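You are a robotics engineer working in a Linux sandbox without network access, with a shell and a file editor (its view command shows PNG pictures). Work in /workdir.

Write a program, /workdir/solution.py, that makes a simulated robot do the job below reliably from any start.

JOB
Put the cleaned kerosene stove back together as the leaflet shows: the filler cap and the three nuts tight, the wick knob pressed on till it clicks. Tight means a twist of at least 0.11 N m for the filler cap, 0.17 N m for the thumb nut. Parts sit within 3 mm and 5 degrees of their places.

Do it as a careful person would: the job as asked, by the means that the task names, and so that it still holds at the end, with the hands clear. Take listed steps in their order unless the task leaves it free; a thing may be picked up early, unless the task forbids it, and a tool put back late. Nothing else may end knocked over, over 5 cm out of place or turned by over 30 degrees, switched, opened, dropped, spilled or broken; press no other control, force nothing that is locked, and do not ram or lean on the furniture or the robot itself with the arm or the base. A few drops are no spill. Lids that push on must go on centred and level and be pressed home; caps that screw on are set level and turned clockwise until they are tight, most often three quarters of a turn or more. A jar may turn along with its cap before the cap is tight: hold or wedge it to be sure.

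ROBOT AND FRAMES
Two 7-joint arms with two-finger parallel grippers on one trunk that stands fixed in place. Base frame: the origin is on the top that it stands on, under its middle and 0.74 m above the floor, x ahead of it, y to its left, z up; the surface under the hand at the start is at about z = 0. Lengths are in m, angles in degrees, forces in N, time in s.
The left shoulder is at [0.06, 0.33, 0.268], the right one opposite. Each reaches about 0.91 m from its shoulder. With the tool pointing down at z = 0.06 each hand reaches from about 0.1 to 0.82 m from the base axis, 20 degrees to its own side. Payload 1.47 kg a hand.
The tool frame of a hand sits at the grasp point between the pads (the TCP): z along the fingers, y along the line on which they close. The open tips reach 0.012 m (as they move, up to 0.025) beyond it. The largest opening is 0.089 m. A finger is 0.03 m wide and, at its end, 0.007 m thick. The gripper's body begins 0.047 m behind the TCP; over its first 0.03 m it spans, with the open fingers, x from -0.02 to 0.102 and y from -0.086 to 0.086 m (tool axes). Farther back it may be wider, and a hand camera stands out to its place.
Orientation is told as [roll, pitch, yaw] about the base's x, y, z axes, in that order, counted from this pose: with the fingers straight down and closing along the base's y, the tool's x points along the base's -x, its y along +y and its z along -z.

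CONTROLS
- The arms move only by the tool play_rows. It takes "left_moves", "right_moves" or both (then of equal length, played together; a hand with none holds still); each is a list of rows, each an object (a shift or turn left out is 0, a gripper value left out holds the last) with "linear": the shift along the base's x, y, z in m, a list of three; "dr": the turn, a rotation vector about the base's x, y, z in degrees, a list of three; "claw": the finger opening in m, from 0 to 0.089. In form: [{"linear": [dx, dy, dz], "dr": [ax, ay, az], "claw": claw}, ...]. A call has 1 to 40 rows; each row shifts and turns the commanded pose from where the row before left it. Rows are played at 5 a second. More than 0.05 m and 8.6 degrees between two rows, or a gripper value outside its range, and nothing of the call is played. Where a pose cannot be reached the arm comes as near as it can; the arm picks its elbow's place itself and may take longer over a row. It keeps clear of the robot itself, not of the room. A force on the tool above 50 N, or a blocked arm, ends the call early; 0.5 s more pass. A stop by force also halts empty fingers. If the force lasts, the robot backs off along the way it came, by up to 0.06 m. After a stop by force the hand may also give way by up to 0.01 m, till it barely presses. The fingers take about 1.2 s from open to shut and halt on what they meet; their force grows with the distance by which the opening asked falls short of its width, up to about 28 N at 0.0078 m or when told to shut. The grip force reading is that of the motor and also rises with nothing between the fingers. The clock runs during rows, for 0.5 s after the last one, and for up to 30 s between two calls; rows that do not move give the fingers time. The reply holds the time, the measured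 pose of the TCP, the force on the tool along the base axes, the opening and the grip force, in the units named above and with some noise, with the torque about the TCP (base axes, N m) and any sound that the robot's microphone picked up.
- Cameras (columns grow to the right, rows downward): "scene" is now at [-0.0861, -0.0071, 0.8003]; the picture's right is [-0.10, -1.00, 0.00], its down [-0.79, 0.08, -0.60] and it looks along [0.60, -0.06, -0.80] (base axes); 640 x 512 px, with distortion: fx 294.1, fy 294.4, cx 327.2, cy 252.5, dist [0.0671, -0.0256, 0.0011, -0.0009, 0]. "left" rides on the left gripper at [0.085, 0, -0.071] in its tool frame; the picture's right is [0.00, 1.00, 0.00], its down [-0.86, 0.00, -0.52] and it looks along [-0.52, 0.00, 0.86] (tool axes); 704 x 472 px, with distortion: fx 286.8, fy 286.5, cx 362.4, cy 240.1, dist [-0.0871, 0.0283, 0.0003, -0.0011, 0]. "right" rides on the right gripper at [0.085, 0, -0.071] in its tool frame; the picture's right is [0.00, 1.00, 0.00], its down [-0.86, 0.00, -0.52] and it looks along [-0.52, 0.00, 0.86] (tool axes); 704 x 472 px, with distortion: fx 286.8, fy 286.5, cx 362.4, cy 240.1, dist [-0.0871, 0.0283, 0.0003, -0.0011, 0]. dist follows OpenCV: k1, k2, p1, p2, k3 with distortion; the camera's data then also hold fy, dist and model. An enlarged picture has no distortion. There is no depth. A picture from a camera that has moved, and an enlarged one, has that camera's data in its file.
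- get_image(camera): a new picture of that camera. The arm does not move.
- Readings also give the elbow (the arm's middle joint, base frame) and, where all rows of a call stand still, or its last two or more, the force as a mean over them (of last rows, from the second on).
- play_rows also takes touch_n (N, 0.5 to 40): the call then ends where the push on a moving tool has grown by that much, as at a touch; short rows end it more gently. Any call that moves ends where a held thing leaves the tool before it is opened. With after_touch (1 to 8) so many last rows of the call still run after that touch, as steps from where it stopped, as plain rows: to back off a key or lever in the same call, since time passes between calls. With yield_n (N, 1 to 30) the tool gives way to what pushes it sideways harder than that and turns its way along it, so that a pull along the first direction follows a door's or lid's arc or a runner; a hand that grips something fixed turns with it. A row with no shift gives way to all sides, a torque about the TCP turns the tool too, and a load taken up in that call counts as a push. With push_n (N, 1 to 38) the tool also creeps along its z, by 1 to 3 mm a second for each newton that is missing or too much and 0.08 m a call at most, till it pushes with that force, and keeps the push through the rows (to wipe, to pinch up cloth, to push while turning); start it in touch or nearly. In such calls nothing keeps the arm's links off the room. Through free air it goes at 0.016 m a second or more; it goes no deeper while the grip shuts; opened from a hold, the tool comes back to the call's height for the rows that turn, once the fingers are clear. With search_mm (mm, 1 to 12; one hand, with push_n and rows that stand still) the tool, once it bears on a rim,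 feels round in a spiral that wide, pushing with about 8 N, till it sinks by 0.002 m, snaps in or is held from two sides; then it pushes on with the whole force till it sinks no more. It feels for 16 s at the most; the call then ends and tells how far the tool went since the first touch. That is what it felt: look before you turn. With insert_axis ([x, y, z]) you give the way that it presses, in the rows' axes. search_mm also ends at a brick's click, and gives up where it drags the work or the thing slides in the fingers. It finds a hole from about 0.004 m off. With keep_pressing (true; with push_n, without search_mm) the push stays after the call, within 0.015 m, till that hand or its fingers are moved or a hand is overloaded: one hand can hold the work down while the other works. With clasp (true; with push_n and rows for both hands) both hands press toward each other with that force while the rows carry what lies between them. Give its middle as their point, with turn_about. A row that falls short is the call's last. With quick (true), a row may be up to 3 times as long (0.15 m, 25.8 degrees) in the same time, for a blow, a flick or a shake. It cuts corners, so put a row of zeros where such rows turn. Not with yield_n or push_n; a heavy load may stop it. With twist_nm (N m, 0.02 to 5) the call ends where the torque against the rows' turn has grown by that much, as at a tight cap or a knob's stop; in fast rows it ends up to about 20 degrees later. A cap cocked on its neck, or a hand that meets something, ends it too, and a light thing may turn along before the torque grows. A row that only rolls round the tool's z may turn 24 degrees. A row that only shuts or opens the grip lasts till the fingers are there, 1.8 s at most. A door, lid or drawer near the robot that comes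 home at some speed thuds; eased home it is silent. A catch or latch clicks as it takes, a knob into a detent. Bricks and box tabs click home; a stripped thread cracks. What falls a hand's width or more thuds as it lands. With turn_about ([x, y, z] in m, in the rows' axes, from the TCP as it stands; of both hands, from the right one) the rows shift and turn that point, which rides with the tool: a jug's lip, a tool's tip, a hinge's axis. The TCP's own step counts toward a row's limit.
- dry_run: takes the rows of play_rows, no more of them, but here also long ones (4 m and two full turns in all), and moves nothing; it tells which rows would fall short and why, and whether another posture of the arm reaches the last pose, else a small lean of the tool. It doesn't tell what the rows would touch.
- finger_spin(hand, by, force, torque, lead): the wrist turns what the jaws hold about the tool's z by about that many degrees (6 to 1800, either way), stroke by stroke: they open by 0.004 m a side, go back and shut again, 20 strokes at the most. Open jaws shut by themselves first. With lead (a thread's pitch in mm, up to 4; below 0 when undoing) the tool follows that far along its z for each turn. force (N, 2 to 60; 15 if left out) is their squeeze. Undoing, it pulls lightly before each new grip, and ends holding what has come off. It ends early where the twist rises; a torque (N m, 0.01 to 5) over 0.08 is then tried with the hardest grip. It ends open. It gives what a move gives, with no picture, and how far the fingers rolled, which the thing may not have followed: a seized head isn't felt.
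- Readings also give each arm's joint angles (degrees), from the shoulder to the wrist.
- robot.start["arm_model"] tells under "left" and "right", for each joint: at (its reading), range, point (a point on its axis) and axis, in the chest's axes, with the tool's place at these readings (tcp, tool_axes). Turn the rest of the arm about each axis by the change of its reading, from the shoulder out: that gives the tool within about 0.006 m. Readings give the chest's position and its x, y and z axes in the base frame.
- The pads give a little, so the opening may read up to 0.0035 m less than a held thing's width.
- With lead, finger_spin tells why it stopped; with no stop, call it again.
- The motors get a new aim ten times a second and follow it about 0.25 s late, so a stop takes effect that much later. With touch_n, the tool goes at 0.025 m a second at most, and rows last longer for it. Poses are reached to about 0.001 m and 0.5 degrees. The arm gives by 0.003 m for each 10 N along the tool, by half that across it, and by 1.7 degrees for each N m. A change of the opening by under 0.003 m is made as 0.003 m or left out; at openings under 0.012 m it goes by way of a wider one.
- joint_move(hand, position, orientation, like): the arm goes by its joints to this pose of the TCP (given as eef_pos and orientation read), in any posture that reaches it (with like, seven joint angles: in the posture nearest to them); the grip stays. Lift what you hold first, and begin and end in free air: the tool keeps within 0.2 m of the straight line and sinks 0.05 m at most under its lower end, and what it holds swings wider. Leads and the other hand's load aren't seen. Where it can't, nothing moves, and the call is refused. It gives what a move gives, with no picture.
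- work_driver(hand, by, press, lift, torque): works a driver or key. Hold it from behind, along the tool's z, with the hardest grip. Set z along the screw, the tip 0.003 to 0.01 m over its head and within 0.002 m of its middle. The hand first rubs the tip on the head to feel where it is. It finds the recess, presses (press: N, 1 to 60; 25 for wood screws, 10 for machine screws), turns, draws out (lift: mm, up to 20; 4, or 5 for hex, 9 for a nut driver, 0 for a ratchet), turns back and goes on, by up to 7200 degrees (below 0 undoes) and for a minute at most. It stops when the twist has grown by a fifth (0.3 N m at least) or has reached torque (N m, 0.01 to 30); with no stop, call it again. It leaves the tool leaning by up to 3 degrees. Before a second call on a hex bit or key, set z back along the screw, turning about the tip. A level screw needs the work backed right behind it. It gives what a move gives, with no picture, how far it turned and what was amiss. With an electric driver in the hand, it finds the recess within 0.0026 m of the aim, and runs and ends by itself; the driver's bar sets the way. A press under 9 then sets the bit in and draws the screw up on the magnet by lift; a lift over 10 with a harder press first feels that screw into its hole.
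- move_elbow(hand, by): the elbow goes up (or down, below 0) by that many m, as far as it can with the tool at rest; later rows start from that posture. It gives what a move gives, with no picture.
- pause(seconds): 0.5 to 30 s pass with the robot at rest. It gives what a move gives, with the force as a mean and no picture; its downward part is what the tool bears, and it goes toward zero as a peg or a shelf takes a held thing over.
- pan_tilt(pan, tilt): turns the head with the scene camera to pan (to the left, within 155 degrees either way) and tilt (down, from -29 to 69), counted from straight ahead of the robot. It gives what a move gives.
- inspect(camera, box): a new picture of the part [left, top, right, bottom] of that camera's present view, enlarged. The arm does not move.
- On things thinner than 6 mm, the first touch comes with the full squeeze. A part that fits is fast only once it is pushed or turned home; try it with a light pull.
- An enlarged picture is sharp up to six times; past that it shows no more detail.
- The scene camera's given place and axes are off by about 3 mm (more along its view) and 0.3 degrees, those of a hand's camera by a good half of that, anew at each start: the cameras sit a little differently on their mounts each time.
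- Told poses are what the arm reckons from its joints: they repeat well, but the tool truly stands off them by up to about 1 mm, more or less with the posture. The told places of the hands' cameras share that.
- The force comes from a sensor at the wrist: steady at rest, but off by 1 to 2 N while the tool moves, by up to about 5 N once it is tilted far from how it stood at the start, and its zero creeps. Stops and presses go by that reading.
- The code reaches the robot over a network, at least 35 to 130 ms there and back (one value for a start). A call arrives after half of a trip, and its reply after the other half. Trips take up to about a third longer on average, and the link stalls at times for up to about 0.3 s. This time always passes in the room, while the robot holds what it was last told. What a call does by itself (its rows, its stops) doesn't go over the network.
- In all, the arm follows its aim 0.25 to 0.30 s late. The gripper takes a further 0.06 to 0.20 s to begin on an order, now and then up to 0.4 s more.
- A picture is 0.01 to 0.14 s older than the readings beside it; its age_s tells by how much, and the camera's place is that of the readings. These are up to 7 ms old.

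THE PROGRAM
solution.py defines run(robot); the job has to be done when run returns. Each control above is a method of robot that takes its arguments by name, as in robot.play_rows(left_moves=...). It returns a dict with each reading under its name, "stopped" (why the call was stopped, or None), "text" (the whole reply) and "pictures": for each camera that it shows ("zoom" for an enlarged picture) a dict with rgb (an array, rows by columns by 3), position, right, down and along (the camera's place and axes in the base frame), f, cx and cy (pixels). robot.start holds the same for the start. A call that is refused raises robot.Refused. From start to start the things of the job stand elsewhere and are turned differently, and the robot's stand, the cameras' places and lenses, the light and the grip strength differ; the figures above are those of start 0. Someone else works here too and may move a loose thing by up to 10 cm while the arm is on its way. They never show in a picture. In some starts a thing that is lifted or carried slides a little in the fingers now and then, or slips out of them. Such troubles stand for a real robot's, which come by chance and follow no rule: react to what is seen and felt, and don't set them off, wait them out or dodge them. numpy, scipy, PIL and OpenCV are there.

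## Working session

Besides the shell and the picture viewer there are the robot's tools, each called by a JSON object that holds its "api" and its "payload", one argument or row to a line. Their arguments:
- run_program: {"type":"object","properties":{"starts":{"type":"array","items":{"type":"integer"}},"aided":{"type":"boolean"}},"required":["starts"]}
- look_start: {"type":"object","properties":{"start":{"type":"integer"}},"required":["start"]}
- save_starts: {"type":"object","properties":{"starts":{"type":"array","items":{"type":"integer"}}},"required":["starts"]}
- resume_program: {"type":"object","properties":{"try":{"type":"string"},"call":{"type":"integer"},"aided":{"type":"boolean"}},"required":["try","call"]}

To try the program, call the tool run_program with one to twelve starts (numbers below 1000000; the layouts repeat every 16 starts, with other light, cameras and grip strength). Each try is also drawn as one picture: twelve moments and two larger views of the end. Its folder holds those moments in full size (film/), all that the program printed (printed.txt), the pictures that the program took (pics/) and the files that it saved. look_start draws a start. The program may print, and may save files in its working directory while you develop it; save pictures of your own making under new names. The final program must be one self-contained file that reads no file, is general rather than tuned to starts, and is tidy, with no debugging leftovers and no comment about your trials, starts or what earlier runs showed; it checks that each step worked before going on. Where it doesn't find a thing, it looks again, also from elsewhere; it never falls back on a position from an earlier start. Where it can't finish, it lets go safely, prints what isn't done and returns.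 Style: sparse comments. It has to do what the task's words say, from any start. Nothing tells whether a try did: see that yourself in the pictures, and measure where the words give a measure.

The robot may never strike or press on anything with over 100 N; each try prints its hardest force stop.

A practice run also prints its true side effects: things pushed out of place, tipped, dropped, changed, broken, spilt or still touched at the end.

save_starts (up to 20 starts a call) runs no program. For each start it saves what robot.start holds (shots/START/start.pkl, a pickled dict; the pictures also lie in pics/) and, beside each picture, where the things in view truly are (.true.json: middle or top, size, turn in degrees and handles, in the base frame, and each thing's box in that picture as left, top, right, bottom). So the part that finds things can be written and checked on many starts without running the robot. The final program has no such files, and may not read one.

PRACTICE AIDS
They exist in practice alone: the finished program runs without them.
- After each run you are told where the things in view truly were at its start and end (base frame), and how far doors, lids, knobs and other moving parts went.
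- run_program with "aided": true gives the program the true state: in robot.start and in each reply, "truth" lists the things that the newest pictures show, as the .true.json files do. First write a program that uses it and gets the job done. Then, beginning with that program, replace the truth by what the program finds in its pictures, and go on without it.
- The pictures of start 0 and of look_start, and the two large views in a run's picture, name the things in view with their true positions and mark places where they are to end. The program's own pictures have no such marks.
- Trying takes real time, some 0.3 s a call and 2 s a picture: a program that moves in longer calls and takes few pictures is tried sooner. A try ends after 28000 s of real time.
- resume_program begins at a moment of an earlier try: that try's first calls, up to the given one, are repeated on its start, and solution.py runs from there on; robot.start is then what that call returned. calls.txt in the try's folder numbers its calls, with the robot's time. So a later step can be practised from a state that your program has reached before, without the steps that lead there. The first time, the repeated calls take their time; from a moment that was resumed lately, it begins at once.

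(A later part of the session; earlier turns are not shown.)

```bash
cd /workdir; python3 -c "
import json
for s in range(16):
    print('---',s)
    d=json.load(open(f'shots/{s}/pics/000_scene.true.json'))
    for t in (d if isinstance(d,list) else d.get('things',d)):
        print({k:v for k,v in t.items() if k!='box'})
"
```

```text
--- 0
{'name': 'kerosene stove tank', 'centre': [0.447, 0.013, 0.094], 'size': [0.22, 0.22, 0.187], 'yaw': 91.0, 'tilt': 0, 'foot_top_z': [0.0, 0.187]}
{'name': 'wick ring', 'centre': [0.516, -0.175, 0.029], 'size': [0.052, 0.052, 0.045], 'yaw': -52.0, 'tilt': 16, 'foot_top_z': [-0.003, 0.06]}
{'name': 'wick guide', 'centre': [0.517, -0.306, 0.027], 'size': [0.06, 0.06, 0.038], 'yaw': -169.0, 'tilt': 0, 'foot_top_z': [0.008, 0.046]}
{'name': 'inner flame tube', 'centre': [0.656, -0.465, 0.021], 'size': [0.046, 0.046, 0.07], 'yaw': 67.0, 'tilt': 87, 'foot_top_z': [-0.013, 0.056]}
{'name': 'outer flame tube', 'centre': [0.368, -0.262, 0.042], 'size': [0.06, 0.06, 0.068], 'yaw': -98.0, 'tilt': 0, 'foot_top_z': [0.008, 0.076]}
{'name': 'stove chimney', 'centre': [0.416, -0.467, 0.06], 'size': [0.106, 0.106, 0.106], 'yaw': 104.0, 'tilt': 8, 'foot_top_z': [-0.002, 0.121]}
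{'name': 'stove top plate', 'centre': [0.468, 0.287, 0.035], 'size': [0.217, 0.22, 0.034], 'yaw': 94.0, 'tilt': 0, 'foot_top_z': [0.018, 0.052]}
{'name': 'spacer post', 'centre': [0.596, -0.376, 0.064], 'size': [0.016, 0.016, 0.112], 'yaw': 90.0, 'tilt': 0, 'foot_top_z': [0.008, 0.12]}
{'name': 'spacer post', 'centre': [0.596, -0.306, 0.064], 'size': [0.016, 0.016, 0.112], 'yaw': 90.0, 'tilt': 0, 'foot_top_z': [0.008, 0.12]}
{'name': 'spacer post', 'centre': [0.596, -0.236, 0.064], 'size': [0.016, 0.016, 0.112], 'yaw': 90.0, 'tilt': 0, 'foot_top_z': [0.008, 0.12]}
{'name': 'filler cap', 'centre': [0.607, 0.151, 0.013], 'size': [0.031, 0.031, 0.016], 'yaw': 114.0, 'tilt': 21, 'foot_top_z': [-0.002, 0.027]}
{'name': 'wick knob', 'centre': [0.632, 0.397, 0.017], 'size': [0.026, 0.026, 0.018], 'yaw': 152.0, 'tilt': 0, 'foot_top_z': [0.008, 0.026]}
{'name': 'thumb nut', 'centre': [0.651, 0.254, 0.011], 'size': [0.025, 0.024, 0.014], 'yaw': -132.0, 'tilt': 41, 'foot_top_z': [-0.006, 0.027]}
{'name': 'thumb nut', 'centre': [0.562, 0.436, 0.009], 'size': [0.025, 0.024, 0.014], 'yaw': 122.0, 'tilt': 17, 'foot_top_z': [-0.003, 0.02]}
{'name': 'thumb nut', 'centre': [0.62, 0.2, 0.015], 'size': [0.025, 0.024, 0.014], 'yaw': 91.0, 'tilt': 0, 'foot_top_z': [0.008, 0.022]}
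{'name': 'stove leaflet', 'centre': [0.187, -0.044, 0.133], 'size': [0.42, 0.193, 0.265], 'yaw': 85.0, 'tilt': 0, 'foot_top_z': [0.0, 0.265]}
--- 1
{'name': 'kerosene stove tank', 'centre': [0.549, 0.04, 0.094], 'size': [0.22, 0.22, 0.187], 'yaw': 98.0, 'tilt': 0, 'foot_top_z': [0.0, 0.187]}
{'name': 'wick ring', 'centre': [0.618, -0.389, 0.031], 'size': [0.052, 0.052, 0.045], 'yaw': 67.0, 'tilt': 0, 'foot_top_z': [0.008, 0.053]}
{'name': 'wick guide', 'centre': [0.537, -0.14, 0.027], 'size': [0.06, 0.06, 0.038], 'yaw': -60.0, 'tilt': 0, 'foot_top_z': [0.008, 0.046]}
{'name': 'inner flame tube', 'centre': [0.611, -0.265, 0.043], 'size': [0.046, 0.046, 0.07], 'yaw': -33.0, 'tilt': 0, 'foot_top_z': [0.008, 0.078]}
{'name': 'outer flame tube', 'centre': [0.435, -0.198, 0.042], 'size': [0.06, 0.06, 0.068], 'yaw': -113.0, 'tilt': 0, 'foot_top_z': [0.008, 0.076]}
{'name': 'stove chimney', 'centre': [0.413, -0.384, 0.058], 'size': [0.106, 0.106, 0.106], 'yaw': -29.0, 'tilt': 6, 'foot_top_z': [-0.002, 0.118]}
{'name': 'stove top plate', 'centre': [0.521, 0.447, 0.025], 'size': [0.217, 0.22, 0.034], 'yaw': -178.0, 'tilt': 0, 'foot_top_z': [0.008, 0.042]}
{'name': 'spacer post', 'centre': [0.668, -0.328, 0.064], 'size': [0.016, 0.016, 0.112], 'yaw': 86.0, 'tilt': 0, 'foot_top_z': [0.008, 0.12]}
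{'name': 'spacer post', 'centre': [0.673, -0.258, 0.064], 'size': [0.016, 0.016, 0.112], 'yaw': 86.0, 'tilt': 0, 'foot_top_z': [0.008, 0.12]}
{'name': 'spacer post', 'centre': [0.677, -0.188, 0.064], 'size': [0.016, 0.016, 0.112], 'yaw': 86.0, 'tilt': 0, 'foot_top_z': [0.008, 0.12]}
{'name': 'filler cap', 'centre': [0.556, 0.213, 0.013], 'size': [0.031, 0.031, 0.016], 'yaw': -146.0, 'tilt': 22, 'foot_top_z': [-0.003, 0.028]}
{'name': 'wick knob', 'centre': [0.418, 0.27, 0.017], 'size': [0.026, 0.026, 0.018], 'yaw': 99.0, 'tilt': 0, 'foot_top_z': [0.008, 0.026]}
{'name': 'thumb nut', 'centre': [0.685, 0.216, 0.011], 'size': [0.025, 0.024, 0.014], 'yaw': -71.0, 'tilt': 49, 'foot_top_z': [-0.005, 0.027]}
{'name': 'thumb nut', 'centre': [0.622, 0.259, 0.015], 'size': [0.025, 0.024, 0.014], 'yaw': 8.0, 'tilt': 0, 'foot_top_z': [0.008, 0.022]}
{'name': 'thumb nut', 'centre': [0.698, 0.433, 0.01], 'size': [0.025, 0.024, 0.014], 'yaw': 49.0, 'tilt': 39, 'foot_top_z': [-0.006, 0.026]}
{'name': 'stove leaflet', 'centre': [0.202, 0.034, 0.133], 'size': [0.42, 0.193, 0.265], 'yaw': 86.0, 'tilt': 0, 'foot_top_z': [0.0, 0.265]}
--- 2
{'name': 'kerosene stove tank', 'centre': [0.543, 0.068, 0.094], 'size': [0.22, 0.22, 0.187], 'yaw': 90.0, 'tilt': 0, 'foot_top_z': [0.0, 0.187]}
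{'name': 'wick ring', 'centre': [0.676, -0.408, 0.027], 'size': [0.052, 0.052, 0.045], 'yaw': -121.0, 'tilt': 12, 'foot_top_z': [-0.002, 0.057]}
{'name': 'wick guide', 'centre': [0.515, -0.256, 0.027], 'size': [0.06, 0.06, 0.038], 'yaw': -64.0, 'tilt': 0, 'foot_top_z': [0.008, 0.046]}
{'name': 'inner flame tube', 'centre': [0.413, -0.235, 0.043], 'size': [0.046, 0.046, 0.07], 'yaw': 60.0, 'tilt': 0, 'foot_top_z': [0.008, 0.078]}
{'name': 'outer flame tube', 'centre': [0.413, -0.127, 0.039], 'size': [0.06, 0.06, 0.068], 'yaw': -85.0, 'tilt': 11, 'foot_top_z': [-0.001, 0.079]}
{'name': 'stove chimney', 'centre': [0.44, -0.391, 0.06], 'size': [0.106, 0.106, 0.106], 'yaw': 164.0, 'tilt': 8, 'foot_top_z': [-0.001, 0.121]}
{'name': 'stove top plate', 'centre': [0.493, 0.329, 0.035], 'size': [0.217, 0.22, 0.034], 'yaw': 8.0, 'tilt': 0, 'foot_top_z': [0.018, 0.052]}
{'name': 'spacer post', 'centre': [0.657, -0.317, 0.064], 'size': [0.016, 0.016, 0.112], 'yaw': 93.0, 'tilt': 0, 'foot_top_z': [0.008, 0.12]}
{'name': 'spacer post', 'centre': [0.654, -0.247, 0.064], 'size': [0.016, 0.016, 0.112], 'yaw': 93.0, 'tilt': 0, 'foot_top_z': [0.008, 0.12]}
{'name': 'spacer post', 'centre': [0.651, -0.178, 0.064], 'size': [0.016, 0.016, 0.112], 'yaw': 93.0, 'tilt': 0, 'foot_top_z': [0.008, 0.12]}
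{'name': 'filler cap', 'centre': [0.664, 0.227, 0.016], 'size': [0.031, 0.031, 0.016], 'yaw': 88.0, 'tilt': 0, 'foot_top_z': [0.008, 0.024]}
{'name': 'wick knob', 'centre': [0.673, 0.453, 0.017], 'size': [0.026, 0.026, 0.018], 'yaw': 88.0, 'tilt': 0, 'foot_top_z': [0.008, 0.026]}
{'name': 'thumb nut', 'centre': [0.654, 0.331, 0.015], 'size': [0.025, 0.024, 0.014], 'yaw': -144.0, 'tilt': 0, 'foot_top_z': [0.008, 0.022]}
{'name': 'thumb nut', 'centre': [0.7, 0.354, 0.01], 'size': [0.025, 0.024, 0.014], 'yaw': 93.0, 'tilt': 39, 'foot_top_z': [-0.004, 0.024]}
{'name': 'thumb nut', 'centre': [0.673, 0.396, 0.015], 'size': [0.025, 0.024, 0.014], 'yaw': 88.0, 'tilt': 0, 'foot_top_z': [0.008, 0.022]}
{'name': 'stove leaflet', 'centre': [0.241, 0.152, 0.133], 'size': [0.42, 0.193, 0.265], 'yaw': 90.0, 'tilt': 0, 'foot_top_z': [0.0, 0.265]}
--- 3
{'name': 'kerosene stove tank', 'centre': [0.54, 0.036, 0.094], 'size': [0.22, 0.22, 0.187], 'yaw': -83.0, 'tilt': 0, 'foot_top_z': [0.0, 0.187]}
{'name': 'wick ring', 'centre': [0.59, -0.395, 0.029], 'size': [0.052, 0.052, 0.045], 'yaw': 3.0, 'tilt': 17, 'foot_top_z': [0.0, 0.058]}
{'name': 'wick guide', 'centre': [0.512, -0.144, 0.027], 'size': [0.06, 0.06, 0.038], 'yaw': -140.0, 'tilt': 0, 'foot_top_z': [0.008, 0.046]}
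{'name': 'inner flame tube', 'centre': [0.67, -0.417, 0.022], 'size': [0.046, 0.046, 0.07], 'yaw': 5.0, 'tilt': 87, 'foot_top_z': [-0.01, 0.053]}
{'name': 'outer flame tube', 'centre': [0.424, -0.171, 0.042], 'size': [0.06, 0.06, 0.068], 'yaw': 5.0, 'tilt': 0, 'foot_top_z': [0.008, 0.076]}
{'name': 'stove chimney', 'centre': [0.439, -0.401, 0.058], 'size': [0.106, 0.106, 0.106], 'yaw': 29.0, 'tilt': 6, 'foot_top_z': [-0.002, 0.118]}
{'name': 'stove top plate', 'centre': [0.468, 0.423, 0.031], 'size': [0.217, 0.22, 0.034], 'yaw': -179.0, 'tilt': 5, 'foot_top_z': [0.003, 0.058]}
{'name': 'spacer post', 'centre': [0.668, -0.302, 0.064], 'size': [0.016, 0.016, 0.112], 'yaw': 93.0, 'tilt': 0, 'foot_top_z': [0.008, 0.12]}
{'name': 'spacer post', 'centre': [0.664, -0.233, 0.064], 'size': [0.016, 0.016, 0.112], 'yaw': 93.0, 'tilt': 0, 'foot_top_z': [0.008, 0.12]}
{'name': 'spacer post', 'centre': [0.659, -0.163, 0.064], 'size': [0.016, 0.016, 0.112], 'yaw': 93.0, 'tilt': 0, 'foot_top_z': [0.008, 0.12]}
{'name': 'filler cap', 'centre': [0.699, 0.209, 0.008], 'size': [0.031, 0.031, 0.016], 'yaw': -31.0, 'tilt': 0, 'foot_top_z': [0.0, 0.016]}
{'name': 'wick knob', 'centre': [0.688, 0.45, 0.017], 'size': [0.026, 0.026, 0.018], 'yaw': 62.0, 'tilt': 0, 'foot_top_z': [0.008, 0.026]}
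{'name': 'thumb nut', 'centre': [0.693, 0.366, 0.01], 'size': [0.025, 0.024, 0.014], 'yaw': 110.0, 'tilt': 39, 'foot_top_z': [-0.006, 0.026]}
{'name': 'thumb nut', 'centre': [0.619, 0.233, 0.015], 'size': [0.025, 0.024, 0.014], 'yaw': -65.0, 'tilt': 0, 'foot_top_z': [0.008, 0.022]}
{'name': 'thumb nut', 'centre': [0.434, 0.27, 0.015], 'size': [0.025, 0.024, 0.014], 'yaw': 132.0, 'tilt': 0, 'foot_top_z': [0.008, 0.022]}
{'name': 'first stove board', 'centre': [0.55, -0.254, 0.019], 'size': [0.27, 0.285, 0.038], 'yaw': 93.0, 'tilt': 0, 'foot_top_z': [0.0, 0.038]}
--- 4
{'name': 'kerosene stove tank', 'centre': [0.509, 0.071, 0.094], 'size': [0.22, 0.22, 0.187], 'yaw': 81.0, 'tilt': 0, 'foot_top_z': [0.0, 0.187]}
{'name': 'wick ring', 'centre': [0.636, -0.334, 0.031], 'size': [0.052, 0.052, 0.045], 'yaw': 41.0, 'tilt': 0, 'foot_top_z': [0.008, 0.053]}
{'name': 'wick guide', 'centre': [0.582, -0.116, 0.027], 'size': [0.06, 0.06, 0.038], 'yaw': 93.0, 'tilt': 0, 'foot_top_z': [0.008, 0.046]}
{'name': 'inner flame tube', 'centre': [0.566, -0.211, 0.043], 'size': [0.046, 0.046, 0.07], 'yaw': 93.0, 'tilt': 0, 'foot_top_z': [0.008, 0.078]}
{'name': 'outer flame tube', 'centre': [0.454, -0.12, 0.042], 'size': [0.06, 0.06, 0.068], 'yaw': 110.0, 'tilt': 0, 'foot_top_z': [0.008, 0.076]}
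{'name': 'stove chimney', 'centre': [0.47, -0.345, 0.061], 'size': [0.106, 0.106, 0.106], 'yaw': 162.0, 'tilt': 0, 'foot_top_z': [0.008, 0.114]}
{'name': 'stove top plate', 'centre': [0.493, 0.421, 0.035], 'size': [0.217, 0.22, 0.034], 'yaw': 83.0, 'tilt': 0, 'foot_top_z': [0.018, 0.052]}
{'name': 'spacer post', 'centre': [0.654, -0.262, 0.064], 'size': [0.016, 0.016, 0.112], 'yaw': 93.0, 'tilt': 0, 'foot_top_z': [0.008, 0.12]}
{'name': 'spacer post', 'centre': [0.65, -0.192, 0.064], 'size': [0.016, 0.016, 0.112], 'yaw': 93.0, 'tilt': 0, 'foot_top_z': [0.008, 0.12]}
{'name': 'spacer post', 'centre': [0.646, -0.122, 0.064], 'size': [0.016, 0.016, 0.112], 'yaw': 93.0, 'tilt': 0, 'foot_top_z': [0.008, 0.12]}
{'name': 'filler cap', 'centre': [0.494, 0.274, 0.013], 'size': [0.031, 0.031, 0.016], 'yaw': -140.0, 'tilt': 19, 'foot_top_z': [-0.002, 0.028]}
{'name': 'wick knob', 'centre': [0.676, 0.523, 0.017], 'size': [0.026, 0.026, 0.018], 'yaw': 109.0, 'tilt': 0, 'foot_top_z': [0.008, 0.026]}
{'name': 'thumb nut', 'centre': [0.649, 0.282, 0.015], 'size': [0.025, 0.024, 0.014], 'yaw': -110.0, 'tilt': 0, 'foot_top_z': [0.008, 0.022]}
{'name': 'thumb nut', 'centre': [0.658, 0.407, 0.015], 'size': [0.025, 0.024, 0.014], 'yaw': -155.0, 'tilt': 0, 'foot_top_z': [0.008, 0.022]}
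{'name': 'thumb nut', 'centre': [0.65, 0.458, 0.015], 'size': [0.025, 0.024, 0.014], 'yaw': 83.0, 'tilt': 0, 'foot_top_z': [0.008, 0.022]}
{'name': 'stove leaflet', 'centre': [0.216, 0.024, 0.133], 'size': [0.42, 0.193, 0.265], 'yaw': 84.0, 'tilt': 0, 'foot_top_z': [0.0, 0.265]}
--- 5
{'name': 'kerosene stove tank', 'centre': [0.531, -0.084, 0.094], 'size': [0.22, 0.22, 0.187], 'yaw': 6.0, 'tilt': 0, 'foot_top_z': [0.0, 0.187]}
{'name': 'wick ring', 'centre': [0.477, -0.485, 0.031], 'size': [0.052, 0.052, 0.045], 'yaw': 1.0, 'tilt': 0, 'foot_top_z': [0.008, 0.053]}
{'name': 'wick guide', 'centre': [0.636, -0.5, 0.024], 'size': [0.06, 0.06, 0.038], 'yaw': -23.0, 'tilt': 9, 'foot_top_z': [-0.002, 0.049]}
{'name': 'inner flame tube', 'centre': [0.539, -0.261, 0.043], 'size': [0.046, 0.046, 0.07], 'yaw': -23.0, 'tilt': 0, 'foot_top_z': [0.008, 0.078]}
{'name': 'outer flame tube', 'centre': [0.355, -0.299, 0.042], 'size': [0.06, 0.06, 0.068], 'yaw': 153.0, 'tilt': 0, 'foot_top_z': [0.008, 0.076]}
{'name': 'stove chimney', 'centre': [0.349, -0.452, 0.059], 'size': [0.106, 0.106, 0.106], 'yaw': 61.0, 'tilt': 7, 'foot_top_z': [-0.003, 0.121]}
{'name': 'stove top plate', 'centre': [0.417, 0.323, 0.03], 'size': [0.217, 0.22, 0.034], 'yaw': 88.0, 'tilt': 5, 'foot_top_z': [0.004, 0.057]}
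{'name': 'spacer post', 'centre': [0.608, -0.415, 0.064], 'size': [0.016, 0.016, 0.112], 'yaw': 90.0, 'tilt': 0, 'foot_top_z': [0.008, 0.12]}
{'name': 'spacer post', 'centre': [0.607, -0.345, 0.064], 'size': [0.016, 0.016, 0.112], 'yaw': 90.0, 'tilt': 0, 'foot_top_z': [0.008, 0.12]}
{'name': 'spacer post', 'centre': [0.607, -0.275, 0.064], 'size': [0.016, 0.016, 0.112], 'yaw': 90.0, 'tilt': 0, 'foot_top_z': [0.008, 0.12]}
{'name': 'filler cap', 'centre': [0.509, 0.125, 0.016], 'size': [0.031, 0.031, 0.016], 'yaw': -106.0, 'tilt': 0, 'foot_top_z': [0.008, 0.024]}
{'name': 'wick knob', 'centre': [0.64, 0.354, 0.017], 'size': [0.026, 0.026, 0.018], 'yaw': 57.0, 'tilt': 0, 'foot_top_z': [0.008, 0.026]}
{'name': 'thumb nut', 'centre': [0.406, 0.179, 0.015], 'size': [0.025, 0.024, 0.014], 'yaw': 123.0, 'tilt': 0, 'foot_top_z': [0.008, 0.022]}
{'name': 'thumb nut', 'centre': [0.6, 0.236, 0.015], 'size': [0.025, 0.024, 0.014], 'yaw': 66.0, 'tilt': 0, 'foot_top_z': [0.008, 0.022]}
{'name': 'thumb nut', 'centre': [0.562, 0.105, 0.009], 'size': [0.025, 0.024, 0.014], 'yaw': -112.0, 'tilt': 17, 'foot_top_z': [-0.003, 0.02]}
{'name': 'stove leaflet', 'centre': [0.177, 0.031, 0.133], 'size': [0.42, 0.193, 0.265], 'yaw': 91.0, 'tilt': 0, 'foot_top_z': [0.0, 0.265]}
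--- 6
{'name': 'kerosene stove tank', 'centre': [0.608, 0.014, 0.094], 'size': [0.22, 0.22, 0.187], 'yaw': -10.0, 'tilt': 0, 'foot_top_z': [0.0, 0.187]}
{'name': 'wick ring', 'centre': [0.63, -0.459, 0.031], 'size': [0.052, 0.052, 0.045], 'yaw': 26.0, 'tilt': 0, 'foot_top_z': [0.008, 0.053]}
{'name': 'wick guide', 'centre': [0.525, -0.193, 0.027], 'size': [0.06, 0.06, 0.038], 'yaw': 154.0, 'tilt': 0, 'foot_top_z': [0.008, 0.046]}
{'name': 'inner flame tube', 'centre': [0.594, -0.312, 0.043], 'size': [0.046, 0.046, 0.07], 'yaw': -79.0, 'tilt': 0, 'foot_top_z': [0.008, 0.078]}
{'name': 'outer flame tube', 'centre': [0.433, -0.268, 0.042], 'size': [0.06, 0.06, 0.068], 'yaw': 121.0, 'tilt': 0, 'foot_top_z': [0.008, 0.076]}
{'name': 'stove chimney', 'centre': [0.48, -0.445, 0.061], 'size': [0.106, 0.106, 0.106], 'yaw': -106.0, 'tilt': 0, 'foot_top_z': [0.008, 0.114]}
{'name': 'stove top plate', 'centre': [0.51, 0.392, 0.025], 'size': [0.217, 0.22, 0.034], 'yaw': -16.0, 'tilt': 0, 'foot_top_z': [0.008, 0.042]}
{'name': 'spacer post', 'centre': [0.675, -0.379, 0.064], 'size': [0.016, 0.016, 0.112], 'yaw': 91.0, 'tilt': 0, 'foot_top_z': [0.008, 0.12]}
{'name': 'spacer post', 'centre': [0.674, -0.309, 0.064], 'size': [0.016, 0.016, 0.112], 'yaw': 91.0, 'tilt': 0, 'foot_top_z': [0.008, 0.12]}
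< truncated lines 113-162 >
... 0, 'foot_top_z': [0.008, 0.12]}
{'name': 'spacer post', 'centre': [0.657, -0.212, 0.064], 'size': [0.016, 0.016, 0.112], 'yaw': 86.0, 'tilt': 0, 'foot_top_z': [0.008, 0.12]}
{'name': 'spacer post', 'centre': [0.662, -0.143, 0.064], 'size': [0.016, 0.016, 0.112], 'yaw': 86.0, 'tilt': 0, 'foot_top_z': [0.008, 0.12]}
{'name': 'filler cap', 'centre': [0.663, 0.28, 0.016], 'size': [0.031, 0.031, 0.016], 'yaw': 90.0, 'tilt': 0, 'foot_top_z': [0.008, 0.024]}
{'name': 'wick knob', 'centre': [0.663, 0.506, 0.017], 'size': [0.026, 0.026, 0.018], 'yaw': 90.0, 'tilt': 0, 'foot_top_z': [0.008, 0.026]}
{'name': 'thumb nut', 'centre': [0.665, 0.337, 0.015], 'size': [0.025, 0.024, 0.014], 'yaw': 90.0, 'tilt': 0, 'foot_top_z': [0.008, 0.022]}
{'name': 'thumb nut', 'centre': [0.665, 0.393, 0.015], 'size': [0.025, 0.024, 0.014], 'yaw': 90.0, 'tilt': 0, 'foot_top_z': [0.008, 0.022]}
{'name': 'thumb nut', 'centre': [0.665, 0.449, 0.015], 'size': [0.025, 0.024, 0.014], 'yaw': 90.0, 'tilt': 0, 'foot_top_z': [0.008, 0.022]}
{'name': 'second stove board', 'centre': [0.543, 0.393, 0.009], 'size': [0.27, 0.285, 0.018], 'yaw': 90.0, 'tilt': 0, 'foot_top_z': [0.0, 0.018]}
--- 10
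{'name': 'kerosene stove tank', 'centre': [0.532, 0.015, 0.094], 'size': [0.22, 0.22, 0.187], 'yaw': -83.0, 'tilt': 0, 'foot_top_z': [0.0, 0.187]}
{'name': 'wick ring', 'centre': [0.653, -0.412, 0.031], 'size': [0.052, 0.052, 0.045], 'yaw': -95.0, 'tilt': 0, 'foot_top_z': [0.008, 0.053]}
{'name': 'wick guide', 'centre': [0.555, -0.171, 0.027], 'size': [0.06, 0.06, 0.038], 'yaw': -49.0, 'tilt': 0, 'foot_top_z': [0.008, 0.046]}
{'name': 'inner flame tube', 'centre': [0.537, -0.325, 0.043], 'size': [0.046, 0.046, 0.07], 'yaw': 136.0, 'tilt': 0, 'foot_top_z': [0.008, 0.078]}
{'name': 'outer flame tube', 'centre': [0.442, -0.31, 0.042], 'size': [0.06, 0.06, 0.068], 'yaw': -56.0, 'tilt': 0, 'foot_top_z': [0.008, 0.076]}
{'name': 'stove chimney', 'centre': [0.469, -0.44, 0.061], 'size': [0.106, 0.106, 0.106], 'yaw': 75.0, 'tilt': 0, 'foot_top_z': [0.008, 0.114]}
{'name': 'stove top plate', 'centre': [0.482, 0.367, 0.031], 'size': [0.217, 0.22, 0.034], 'yaw': 161.0, 'tilt': 4, 'foot_top_z': [0.005, 0.057]}
{'name': 'spacer post', 'centre': [0.658, -0.356, 0.064], 'size': [0.016, 0.016, 0.112], 'yaw': 92.0, 'tilt': 0, 'foot_top_z': [0.008, 0.12]}
{'name': 'spacer post', 'centre': [0.656, -0.286, 0.064], 'size': [0.016, 0.016, 0.112], 'yaw': 92.0, 'tilt': 0, 'foot_top_z': [0.008, 0.12]}
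{'name': 'spacer post', 'centre': [0.653, -0.216, 0.064], 'size': [0.016, 0.016, 0.112], 'yaw': 92.0, 'tilt': 0, 'foot_top_z': [0.008, 0.12]}
{'name': 'filler cap', 'centre': [0.504, 0.191, 0.016], 'size': [0.031, 0.031, 0.016], 'yaw': -86.0, 'tilt': 0, 'foot_top_z': [0.008, 0.024]}
{'name': 'wick knob', 'centre': [0.651, 0.402, 0.017], 'size': [0.026, 0.026, 0.018], 'yaw': 89.0, 'tilt': 0, 'foot_top_z': [0.008, 0.026]}
{'name': 'thumb nut', 'centre': [0.595, 0.171, 0.015], 'size': [0.025, 0.024, 0.014], 'yaw': 35.0, 'tilt': 0, 'foot_top_z': [0.008, 0.022]}
{'name': 'thumb nut', 'centre': [0.677, 0.242, 0.011], 'size': [0.025, 0.024, 0.014], 'yaw': -154.0, 'tilt': 50, 'foot_top_z': [-0.005, 0.028]}
{'name': 'thumb nut', 'centre': [0.679, 0.325, 0.011], 'size': [0.025, 0.024, 0.014], 'yaw': 173.0, 'tilt': 43, 'foot_top_z': [-0.004, 0.025]}
{'name': 'second stove board', 'centre': [0.529, 0.291, 0.009], 'size': [0.27, 0.285, 0.018], 'yaw': 89.0, 'tilt': 0, 'foot_top_z': [0.0, 0.018]}
--- 11
{'name': 'kerosene stove tank', 'centre': [0.631, 0.019, 0.094], 'size': [0.22, 0.22, 0.187], 'yaw': -82.0, 'tilt': 0, 'foot_top_z': [0.0, 0.187]}
{'name': 'wick ring', 'centre': [0.627, -0.408, 0.029], 'size': [0.052, 0.052, 0.045], 'yaw': 0.0, 'tilt': 17, 'foot_top_z': [-0.001, 0.059]}
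{'name': 'wick guide', 'centre': [0.592, -0.187, 0.027], 'size': [0.06, 0.06, 0.038], 'yaw': 85.0, 'tilt': 0, 'foot_top_z': [0.008, 0.046]}
{'name': 'inner flame tube', 'centre': [0.628, -0.322, 0.043], 'size': [0.046, 0.046, 0.07], 'yaw': 179.0, 'tilt': 0, 'foot_top_z': [0.008, 0.078]}
{'name': 'outer flame tube', 'centre': [0.419, -0.218, 0.042], 'size': [0.06, 0.06, 0.068], 'yaw': -159.0, 'tilt': 0, 'foot_top_z': [0.008, 0.076]}
{'name': 'stove chimney', 'centre': [0.445, -0.395, 0.059], 'size': [0.106, 0.106, 0.106], 'yaw': -18.0, 'tilt': 7, 'foot_top_z': [-0.002, 0.121]}
{'name': 'stove top plate', 'centre': [0.52, 0.345, 0.035], 'size': [0.217, 0.22, 0.034], 'yaw': 90.0, 'tilt': 0, 'foot_top_z': [0.018, 0.052]}
{'name': 'spacer post', 'centre': [0.68, -0.312, 0.064], 'size': [0.016, 0.016, 0.112], 'yaw': 98.0, 'tilt': 0, 'foot_top_z': [0.008, 0.12]}
{'name': 'spacer post', 'centre': [0.67, -0.243, 0.064], 'size': [0.016, 0.016, 0.112], 'yaw': 98.0, 'tilt': 0, 'foot_top_z': [0.008, 0.12]}
{'name': 'spacer post', 'centre': [0.66, -0.174, 0.064], 'size': [0.016, 0.016, 0.112], 'yaw': 98.0, 'tilt': 0, 'foot_top_z': [0.008, 0.12]}
{'name': 'filler cap', 'centre': [0.546, 0.2, 0.013], 'size': [0.031, 0.031, 0.016], 'yaw': 151.0, 'tilt': 21, 'foot_top_z': [-0.002, 0.028]}
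{'name': 'wick knob', 'centre': [0.7, 0.428, 0.014], 'size': [0.026, 0.026, 0.018], 'yaw': 121.0, 'tilt': 31, 'foot_top_z': [-0.003, 0.031]}
{'name': 'thumb nut', 'centre': [0.672, 0.289, 0.015], 'size': [0.025, 0.024, 0.014], 'yaw': 90.0, 'tilt': 0, 'foot_top_z': [0.008, 0.022]}
{'name': 'thumb nut', 'centre': [0.536, 0.488, 0.009], 'size': [0.025, 0.024, 0.014], 'yaw': 167.0, 'tilt': 16, 'foot_top_z': [-0.002, 0.019]}
{'name': 'thumb nut', 'centre': [0.629, 0.489, 0.009], 'size': [0.025, 0.024, 0.014], 'yaw': -69.0, 'tilt': 16, 'foot_top_z': [-0.002, 0.02]}
{'name': 'stove leaflet', 'centre': [0.229, 0.026, 0.133], 'size': [0.42, 0.193, 0.265], 'yaw': 94.0, 'tilt': 0, 'foot_top_z': [0.0, 0.265]}
--- 12
{'name': 'kerosene stove tank', 'centre': [0.621, -0.073, 0.094], 'size': [0.22, 0.22, 0.187], 'yaw': 105.0, 'tilt': 0, 'foot_top_z': [0.0, 0.187]}
{'name': 'wick ring', 'centre': [0.671, -0.472, 0.031], 'size': [0.052, 0.052, 0.045], 'yaw': -28.0, 'tilt': 0, 'foot_top_z': [0.008, 0.053]}
{'name': 'wick guide', 'centre': [0.566, -0.486, 0.027], 'size': [0.06, 0.06, 0.038], 'yaw': 57.0, 'tilt': 0, 'foot_top_z': [0.008, 0.046]}
{'name': 'inner flame tube', 'centre': [0.623, -0.352, 0.043], 'size': [0.046, 0.046, 0.07], 'yaw': 104.0, 'tilt': 0, 'foot_top_z': [0.008, 0.078]}
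{'name': 'outer flame tube', 'centre': [0.398, -0.379, 0.04], 'size': [0.06, 0.06, 0.068], 'yaw': -87.0, 'tilt': 12, 'foot_top_z': [0.0, 0.079]}
{'name': 'stove chimney', 'centre': [0.422, -0.497, 0.058], 'size': [0.106, 0.106, 0.106], 'yaw': -90.0, 'tilt': 6, 'foot_top_z': [-0.002, 0.118]}
{'name': 'stove top plate', 'centre': [0.538, 0.25, 0.035], 'size': [0.217, 0.22, 0.034], 'yaw': 91.0, 'tilt': 0, 'foot_top_z': [0.018, 0.052]}
{'name': 'spacer post', 'centre': [0.674, -0.416, 0.064], 'size': [0.016, 0.016, 0.112], 'yaw': 94.0, 'tilt': 0, 'foot_top_z': [0.008, 0.12]}
{'name': 'spacer post', 'centre': [0.67, -0.346, 0.064], 'size': [0.016, 0.016, 0.112], 'yaw': 94.0, 'tilt': 0, 'foot_top_z': [0.008, 0.12]}
{'name': 'spacer post', 'centre': [0.665, -0.276, 0.064], 'size': [0.016, 0.016, 0.112], 'yaw': 94.0, 'tilt': 0, 'foot_top_z': [0.008, 0.12]}
{'name': 'filler cap', 'centre': [0.686, 0.109, 0.013], 'size': [0.031, 0.031, 0.016], 'yaw': 161.0, 'tilt': 22, 'foot_top_z': [-0.002, 0.028]}
{'name': 'wick knob', 'centre': [0.601, 0.408, 0.013], 'size': [0.026, 0.026, 0.018], 'yaw': -15.0, 'tilt': 86, 'foot_top_z': [-0.005, 0.03]}
{'name': 'thumb nut', 'centre': [0.691, 0.197, 0.015], 'size': [0.025, 0.024, 0.014], 'yaw': 91.0, 'tilt': 0, 'foot_top_z': [0.008, 0.022]}
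{'name': 'thumb nut', 'centre': [0.606, 0.107, 0.01], 'size': [0.025, 0.024, 0.014], 'yaw': -36.0, 'tilt': 39, 'foot_top_z': [-0.006, 0.026]}
{'name': 'thumb nut', 'centre': [0.689, 0.309, 0.015], 'size': [0.025, 0.024, 0.014], 'yaw': 91.0, 'tilt': 0, 'foot_top_z': [0.008, 0.022]}
{'name': 'second stove board', 'centre': [0.568, 0.251, 0.009], 'size': [0.27, 0.285, 0.018], 'yaw': 91.0, 'tilt': 0, 'foot_top_z': [0.0, 0.018]}
--- 13
{'name': 'kerosene stove tank', 'centre': [0.513, -0.064, 0.094], 'size': [0.22, 0.22, 0.187], 'yaw': 103.0, 'tilt': 0, 'foot_top_z': [0.0, 0.187]}
{'name': 'wick ring', 'centre': [0.668, -0.469, 0.031], 'size': [0.052, 0.052, 0.045], 'yaw': -41.0, 'tilt': 0, 'foot_top_z': [0.008, 0.053]}
{'name': 'wick guide', 'centre': [0.424, -0.33, 0.027], 'size': [0.06, 0.06, 0.038], 'yaw': 4.0, 'tilt': 0, 'foot_top_z': [0.008, 0.046]}
{'name': 'inner flame tube', 'centre': [0.528, -0.32, 0.043], 'size': [0.046, 0.046, 0.07], 'yaw': -109.0, 'tilt': 0, 'foot_top_z': [0.008, 0.078]}
{'name': 'outer flame tube', 'centre': [0.412, -0.253, 0.042], 'size': [0.06, 0.06, 0.068], 'yaw': -83.0, 'tilt': 0, 'foot_top_z': [0.008, 0.076]}
{'name': 'stove chimney', 'centre': [0.502, -0.514, 0.06], 'size': [0.106, 0.106, 0.106], 'yaw': 180.0, 'tilt': 8, 'foot_top_z': [-0.001, 0.12]}
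{'name': 'stove top plate', 'centre': [0.52, 0.245, 0.035], 'size': [0.217, 0.22, 0.034], 'yaw': 90.0, 'tilt': 0, 'foot_top_z': [0.018, 0.052]}
{'name': 'spacer post', 'centre': [0.654, -0.405, 0.064], 'size': [0.016, 0.016, 0.112], 'yaw': 95.0, 'tilt': 0, 'foot_top_z': [0.008, 0.12]}
{'name': 'spacer post', 'centre': [0.648, -0.335, 0.064], 'size': [0.016, 0.016, 0.112], 'yaw': 95.0, 'tilt': 0, 'foot_top_z': [0.008, 0.12]}
{'name': 'spacer post', 'centre': [0.641, -0.265, 0.064], 'size': [0.016, 0.016, 0.112], 'yaw': 95.0, 'tilt': 0, 'foot_top_z': [0.008, 0.12]}
{'name': 'filler cap', 'centre': [0.681, 0.327, 0.016], 'size': [0.031, 0.031, 0.016], 'yaw': -138.0, 'tilt': 0, 'foot_top_z': [0.008, 0.024]}
{'name': 'wick knob', 'centre': [0.678, 0.275, 0.017], 'size': [0.026, 0.026, 0.018], 'yaw': -163.0, 'tilt': 0, 'foot_top_z': [0.008, 0.026]}
{'name': 'thumb nut', 'centre': [0.672, 0.189, 0.015], 'size': [0.025, 0.024, 0.014], 'yaw': 90.0, 'tilt': 0, 'foot_top_z': [0.008, 0.022]}
{'name': 'thumb nut', 'centre': [0.459, 0.101, 0.009], 'size': [0.025, 0.024, 0.014], 'yaw': 21.0, 'tilt': 17, 'foot_top_z': [-0.003, 0.02]}
{'name': 'thumb nut', 'centre': [0.571, 0.388, 0.01], 'size': [0.025, 0.024, 0.014], 'yaw': 40.0, 'tilt': 41, 'foot_top_z': [-0.006, 0.027]}
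{'name': 'second stove board', 'centre': [0.55, 0.245, 0.009], 'size': [0.27, 0.285, 0.018], 'yaw': 90.0, 'tilt': 0, 'foot_top_z': [0.0, 0.018]}
--- 14
{'name': 'kerosene stove tank', 'centre': [0.573, -0.066, 0.094], 'size': [0.22, 0.22, 0.187], 'yaw': -174.0, 'tilt': 0, 'foot_top_z': [0.0, 0.187]}
{'name': 'wick ring', 'centre': [0.567, -0.53, 0.028], 'size': [0.052, 0.052, 0.045], 'yaw': 48.0, 'tilt': 13, 'foot_top_z': [-0.002, 0.058]}
{'name': 'wick guide', 'centre': [0.568, -0.262, 0.027], 'size': [0.06, 0.06, 0.038], 'yaw': -59.0, 'tilt': 0, 'foot_top_z': [0.008, 0.046]}
{'name': 'inner flame tube', 'centre': [0.548, -0.352, 0.043], 'size': [0.046, 0.046, 0.07], 'yaw': 19.0, 'tilt': 0, 'foot_top_z': [0.008, 0.078]}
{'name': 'outer flame tube', 'centre': [0.462, -0.261, 0.042], 'size': [0.06, 0.06, 0.068], 'yaw': -104.0, 'tilt': 0, 'foot_top_z': [0.008, 0.076]}
{'name': 'stove chimney', 'centre': [0.426, -0.482, 0.061], 'size': [0.106, 0.106, 0.106], 'yaw': 11.0, 'tilt': 0, 'foot_top_z': [0.008, 0.114]}
{'name': 'stove top plate', 'centre': [0.462, 0.37, 0.03], 'size': [0.217, 0.22, 0.034], 'yaw': 160.0, 'tilt': 5, 'foot_top_z': [0.001, 0.059]}
{'name': 'spacer post', 'centre': [0.626, -0.439, 0.064], 'size': [0.016, 0.016, 0.112], 'yaw': 86.0, 'tilt': 0, 'foot_top_z': [0.008, 0.12]}
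{'name': 'spacer post', 'centre': [0.631, -0.369, 0.064], 'size': [0.016, 0.016, 0.112], 'yaw': 86.0, 'tilt': 0, 'foot_top_z': [0.008, 0.12]}
{'name': 'spacer post', 'centre': [0.636, -0.3, 0.064], 'size': [0.016, 0.016, 0.112], 'yaw': 86.0, 'tilt': 0, 'foot_top_z': [0.008, 0.12]}
{'name': 'filler cap', 'centre': [0.652, 0.157, 0.016], 'size': [0.031, 0.031, 0.016], 'yaw': 85.0, 'tilt': 0, 'foot_top_z': [0.008, 0.024]}
{'name': 'wick knob', 'centre': [0.67, 0.383, 0.017], 'size': [0.026, 0.026, 0.018], 'yaw': 85.0, 'tilt': 0, 'foot_top_z': [0.008, 0.026]}
{'name': 'thumb nut', 'centre': [0.687, 0.211, 0.01], 'size': [0.025, 0.024, 0.014], 'yaw': 65.0, 'tilt': 42, 'foot_top_z': [-0.006, 0.027]}
{'name': 'thumb nut', 'centre': [0.663, 0.27, 0.015], 'size': [0.025, 0.024, 0.014], 'yaw': 85.0, 'tilt': 0, 'foot_top_z': [0.008, 0.022]}
{'name': 'thumb nut', 'centre': [0.667, 0.326, 0.015], 'size': [0.025, 0.024, 0.014], 'yaw': 85.0, 'tilt': 0, 'foot_top_z': [0.008, 0.022]}
{'name': 'stove leaflet', 'centre': [0.229, -0.106, 0.133], 'size': [0.42, 0.193, 0.265], 'yaw': 90.0, 'tilt': 0, 'foot_top_z': [0.0, 0.265]}
--- 15
{'name': 'kerosene stove tank', 'centre': [0.502, -0.063, 0.094], 'size': [0.22, 0.22, 0.187], 'yaw': 84.0, 'tilt': 0, 'foot_top_z': [0.0, 0.187]}
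{'name': 'wick ring', 'centre': [0.572, -0.506, 0.029], 'size': [0.052, 0.052, 0.045], 'yaw': 61.0, 'tilt': 16, 'foot_top_z': [-0.003, 0.06]}
{'name': 'wick guide', 'centre': [0.543, -0.242, 0.027], 'size': [0.06, 0.06, 0.038], 'yaw': 161.0, 'tilt': 0, 'foot_top_z': [0.008, 0.046]}
{'name': 'inner flame tube', 'centre': [0.491, -0.536, 0.021], 'size': [0.046, 0.046, 0.07], 'yaw': 16.0, 'tilt': 87, 'foot_top_z': [-0.009, 0.051]}
{'name': 'outer flame tube', 'centre': [0.438, -0.251, 0.042], 'size': [0.06, 0.06, 0.068], 'yaw': 56.0, 'tilt': 0, 'foot_top_z': [0.008, 0.076]}
{'name': 'stove chimney', 'centre': [0.418, -0.398, 0.061], 'size': [0.106, 0.106, 0.106], 'yaw': 152.0, 'tilt': 0, 'foot_top_z': [0.008, 0.114]}
{'name': 'stove top plate', 'centre': [0.52, 0.319, 0.025], 'size': [0.217, 0.22, 0.034], 'yaw': 1.0, 'tilt': 0, 'foot_top_z': [0.008, 0.042]}
{'name': 'spacer post', 'centre': [0.656, -0.41, 0.064], 'size': [0.016, 0.016, 0.112], 'yaw': 94.0, 'tilt': 0, 'foot_top_z': [0.008, 0.12]}
{'name': 'spacer post', 'centre': [0.651, -0.34, 0.064], 'size': [0.016, 0.016, 0.112], 'yaw': 94.0, 'tilt': 0, 'foot_top_z': [0.008, 0.12]}
{'name': 'spacer post', 'centre': [0.646, -0.271, 0.064], 'size': [0.016, 0.016, 0.112], 'yaw': 94.0, 'tilt': 0, 'foot_top_z': [0.008, 0.12]}
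{'name': 'filler cap', 'centre': [0.545, 0.106, 0.013], 'size': [0.031, 0.031, 0.016], 'yaw': -146.0, 'tilt': 21, 'foot_top_z': [-0.002, 0.028]}
{'name': 'wick knob', 'centre': [0.671, 0.38, 0.017], 'size': [0.026, 0.026, 0.018], 'yaw': 59.0, 'tilt': 0, 'foot_top_z': [0.008, 0.026]}
{'name': 'thumb nut', 'centre': [0.627, 0.103, 0.009], 'size': [0.025, 0.024, 0.014], 'yaw': -37.0, 'tilt': 15, 'foot_top_z': [-0.003, 0.02]}
{'name': 'thumb nut', 'centre': [0.686, 0.171, 0.015], 'size': [0.025, 0.024, 0.014], 'yaw': 93.0, 'tilt': 0, 'foot_top_z': [0.008, 0.022]}
{'name': 'thumb nut', 'centre': [0.692, 0.323, 0.015], 'size': [0.025, 0.024, 0.014], 'yaw': -132.0, 'tilt': 0, 'foot_top_z': [0.008, 0.022]}
{'name': 'stove leaflet', 'centre': [0.234, 0.025, 0.133], 'size': [0.42, 0.193, 0.265], 'yaw': 80.0, 'tilt': 0, 'foot_top_z': [0.0, 0.265]}
```

```bash
cd /workdir; cat > solution.py <<'EOF'
import numpy as np
from scipy.spatial.transform import Rotation as Rot

def run(robot):
    print([m for m in dir(robot) if not m.startswith('_')])
    r = robot.start
    print(r.get('truth'))
    rows=[{"linear":[0,-0.004,0],"dr":[0,0,8]} for i in range(22)]
    for i in range(22):
        rows[i]['linear']=[0.16/22,-0.15/22,-0.04/22]
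        rows[i]['dr']=[0,0,180/22]
    rr=[{"linear":[0,-0.2/22,0]} for i in range(22)]
    r=robot.play_rows(left_moves=rows,right_moves=rr)
    print(r['text']); print(r.keys(), r['pictures'].keys())
    r=robot.play_rows(left_moves=[{"dr":[0,8,0]}]*3)
    print(r['text'])
    r=robot.get_image(camera='left')
    for box in ([130,40,370,200],[350,40,590,200],[130,160,370,320],[350,160,590,320]):
        z=robot.inspect(camera='left',box=box)
        print({k:(v if k!='rgb' else v.shape) for k,v in z['pictures']['zoom'].items()})
EOF
```

```text
(no output)
```

{"api": "run_program", "payload": {
  "starts": [0],
  "aided": true
}}

```text
start 0: the program ran to its end; ended at 7 s after 7 calls; force stops 0; side effects: none; picture: runs/002_start0/film.png
truly, at the start (base frame, m): kerosene stove tank middle [0.447, 0.013, 0.094], turned 91.0 degrees; wick ring middle [0.516, -0.175, 0.029], turned -52.0 degrees; wick guide middle [0.517, -0.306, 0.027], turned -169.0 degrees; inner flame tube middle [0.656, -0.465, 0.021], turned 67.0 degrees; outer flame tube middle [0.368, -0.262, 0.042], turned -98.0 degrees; stove chimney middle [0.416, -0.467, 0.06], turned 104.0 degrees; stove top plate middle [0.468, 0.287, 0.035], turned 94.0 degrees; spacer post middle [0.596, -0.376, 0.064], turned 90.0 degrees; spacer post middle [0.596, -0.306, 0.064], turned 90.0 degrees; spacer post middle [0.596, -0.236, 0.064], turned 90.0 degrees; filler cap middle [0.607, 0.151, 0.013], turned 114.0 degrees; wick knob middle [0.632, 0.397, 0.017], turned 152.0 degrees; thumb nut middle [0.651, 0.254, 0.011], turned -132.0 degrees; thumb nut middle [0.562, 0.436, 0.009], turned 122.0 degrees; thumb nut middle [0.62, 0.2, 0.015], turned 91.0 degrees; stove leaflet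 middle [0.187, -0.044, 0.133], turned 85.0 degrees
truly, at the end (base frame, m): kerosene stove tank middle [0.447, 0.013, 0.094], turned 91.0 degrees; wick ring middle [0.516, -0.175, 0.029], turned -52.0 degrees; wick guide middle [0.517, -0.306, 0.027], turned -169.0 degrees; inner flame tube middle [0.656, -0.465, 0.021], turned 67.0 degrees; outer flame tube middle [0.368, -0.262, 0.042], turned -98.0 degrees; stove chimney middle [0.416, -0.467, 0.06], turned 104.0 degrees; stove top plate middle [0.468, 0.287, 0.035], turned 94.0 degrees; spacer post middle [0.596, -0.376, 0.064], turned 90.0 degrees; spacer post middle [0.596, -0.306, 0.064], turned 90.0 degrees; spacer post middle [0.596, -0.236, 0.064], turned 90.0 degrees; filler cap middle [0.607, 0.151, 0.013], turned 114.0 degrees; wick knob middle [0.632, 0.397, 0.017], turned 152.0 degrees; thumb nut middle [0.651, 0.254, 0.011], turned -132.0 degrees; thumb nut middle [0.62, 0.2, 0.015], turned 91.0 degrees; first stove board middle [0.481, -0.32, 0.019], turned 90.0 degrees; stove leaflet middle [0.187, -0.044, 0.133], turned 85.0 degrees
ientation', 'left_wrist_force', 'left_torque', 'left_gripper_width', 'left_finger_force', 'left_joint angles', 'left_elbow', 'right_eef_pos', 'right_orientation', 'right_wrist_force', 'right_torque', 'right_gripper_width', 'right_finger_force', 'right_joint angles', 'right_elbow', "left joints allow a turn about the tool's z of", "right joints allow a turn about the tool's z of", 'chest position', 'chest axes', 'head pan, tilt', 'truth', 'pictures']) dict_keys([])
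time_s: 6.2
left_eef_pos: [0.5284, -0.0158, 0.3245]
left_orientation: [0.1, -17.4, 179.9]
left_wrist_force: [-0.3, -0.5, -0.1]
left_torque: [0.09, -0.05, -0.03]
left_gripper_width: 0.0888
left_finger_force: 0.1
left_joint angles: [34.7, 52.5, -13.9, 20.9, 21.5, 121.8, 33.6]
left_elbow: [0.284, 0.1908, 0.406]
left hand out of reach, approached as far as the arm can: row 3 (row 3: the arm is stretched; short by 0.001 m and 7.0 degrees)
right_eef_pos: [0.3661, -0.3385, 0.374]
right_orientation: [0.0, -0.1, 0.0]
right_wrist_force: [0.2, 0.0, -0.2]
right_torque: [-0.01, 0.03, 0.0]
right_gripper_width: 0.0888
right_finger_force: 0.1
right_joint angles: [47.8, -40.9, -31.0, 121.4, -19.9, 94.8, -158.5]
right_elbow: [-0.026, -0.4649, 0.519]
left joints allow a turn about the tool's z of: [210.0, -140.0]
chest position: [-0.0001, -0.0001, 0.2681]
chest axes: [[1.0, 0.0001, 0.0], [-0.0001, 1.0, 0.0], [0.0, 0.0, 1.0]]
head pan, tilt: [-5.5, 52.9]
{'position': array([ 0.6309, -0.0153,  0.3661]), 'right': array([-1.2e-03, -1.0e+00,  2.0e-04]), 'down': array([-0.662 ,  0.0009,  0.7496]), 'along': array([-7.496e-01,  7.000e-04, -6.620e-01]), 'f': 781.0, 'cx': 678.4, 'cy': 583.0, 'age_s': 0.029, 'rgb': (474, 704, 3)}
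{'position': array([ 0.6309, -0.0152,  0.3661]), 'right': array([-1.2e-03, -1.0e+00,  2.0e-04]), 'down': array([-0.6616,  0.0008,  0.7499]), 'along': array([-7.499e-01,  7.000e-04, -6.616e-01]), 'f': 777.4, 'cx': 37.7, 'cy': 582.5, 'age_s': 0.033, 'rgb': (474, 704, 3)}
{'position': array([ 0.6308, -0.0152,  0.3661]), 'right': array([-1.2e-03, -1.0e+00,  3.0e-04]), 'down': array([-0.6615,  0.0009,  0.75  ]), 'along': array([-7.500e-01,  7.000e-04, -6.615e-01]), 'f': 800.6, 'cx': 682.4, 'cy': 237.3, 'age_s': 0.046, 'rgb': (474, 704, 3)}
{'position': array([ 0.6308, -0.0152,  0.3662]), 'right': array([-1.2e-03, -1.0e+00,  3.0e-04]), 'down': array([-0.6615,  0.0009,  0.75  ]), 'along': array([-7.500e-01,  7.000e-04, -6.615e-01]), 'f': 797.9, 'cx': 34.5, 'cy': 237.2, 'age_s': 0.039, 'rgb': (474, 704, 3)}
```

```bash
cd /workdir; ls runs/002_start0 runs/002_start0/*/; cat runs/002_start0/calls.txt; head -c 1500 runs/002_start0/printed.txt
```

```text
runs/002_start0:
calls.txt
film
film.png
pics
printed.txt
solution.py

runs/002_start0/film/:
00_0s.png
01_0s.png
02_0s.png
03_5s.png
04_5s.png
05_5s.png
06_5s.png
07_5s.png
08_5s.png
09_7s.png
10_7s.png
11_7s.png

runs/002_start0/pics/:
000_left.json
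000_left.png
000_right.json
000_right.png
000_scene.json
000_scene.png
004_left.json
004_left.png
005_zoom.json
005_zoom.png
006_zoom.json
006_zoom.png
007_zoom.json
007_zoom.png
008_zoom.json
008_zoom.png
1 5.0 s play_rows
2 6.2 s play_rows
3 6.3 s get_image
4 6.3 s inspect
5 6.4 s inspect
6 6.5 s inspect
7 6.5 s inspect
['Refused', 'start']
[{'name': 'kerosene stove tank', 'centre': [0.447, 0.013, 0.094], 'size': [0.22, 0.22, 0.187], 'yaw': 91.0, 'tilt': 0, 'foot_top_z': [0.0, 0.187]}, {'name': 'wick ring', 'centre': [0.516, -0.175, 0.029], 'size': [0.052, 0.052, 0.045], 'yaw': -52.0, 'tilt': 16, 'foot_top_z': [-0.003, 0.06]}, {'name': 'wick guide', 'centre': [0.517, -0.306, 0.027], 'size': [0.06, 0.06, 0.038], 'yaw': -169.0, 'tilt': 0, 'foot_top_z': [0.008, 0.046]}, {'name': 'inner flame tube', 'centre': [0.656, -0.465, 0.021], 'size': [0.046, 0.046, 0.07], 'yaw': 67.0, 'tilt': 87, 'foot_top_z': [-0.013, 0.056]}, {'name': 'outer flame tube', 'centre': [0.368, -0.262, 0.042], 'size': [0.06, 0.06, 0.068], 'yaw': -98.0, 'tilt': 0, 'foot_top_z': [0.008, 0.076]}, {'name': 'stove chimney', 'centre': [0.416, -0.467, 0.06], 'size': [0.106, 0.106, 0.106], 'yaw': 104.0, 'tilt': 8, 'foot_top_z': [-0.002, 0.121]}, {'name': 'stove top plate', 'centre': [0.468, 0.287, 0.035], 'size': [0.217, 0.22, 0.034], 'yaw': 94.0, 'tilt': 0, 'foot_top_z': [0.018, 0.052]}, {'name': 'spacer post', 'centre': [0.596, -0.376, 0.064], 'size': [0.016, 0.016, 0.112], 'yaw': 90.0, 'tilt': 0, 'foot_top_z': [0.008, 0.12]}, {'name': 'spacer post', 'centre': [0.596, -0.306, 0.064], 'size': [0.016, 0.016, 0.112], 'yaw': 90.0, 'tilt': 0, 'foot_top_z': [0.008, 0.12]}, {'name': 'spacer post', 'centre': [0.596, -0.236, 0.064], 'size': [0.016, 0.016, 0.112], 'yaw': 90.0, 'tilt': 0, 'foot_top_z': [0.008, 0.12]}, {'name':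 'filler cap', '
```

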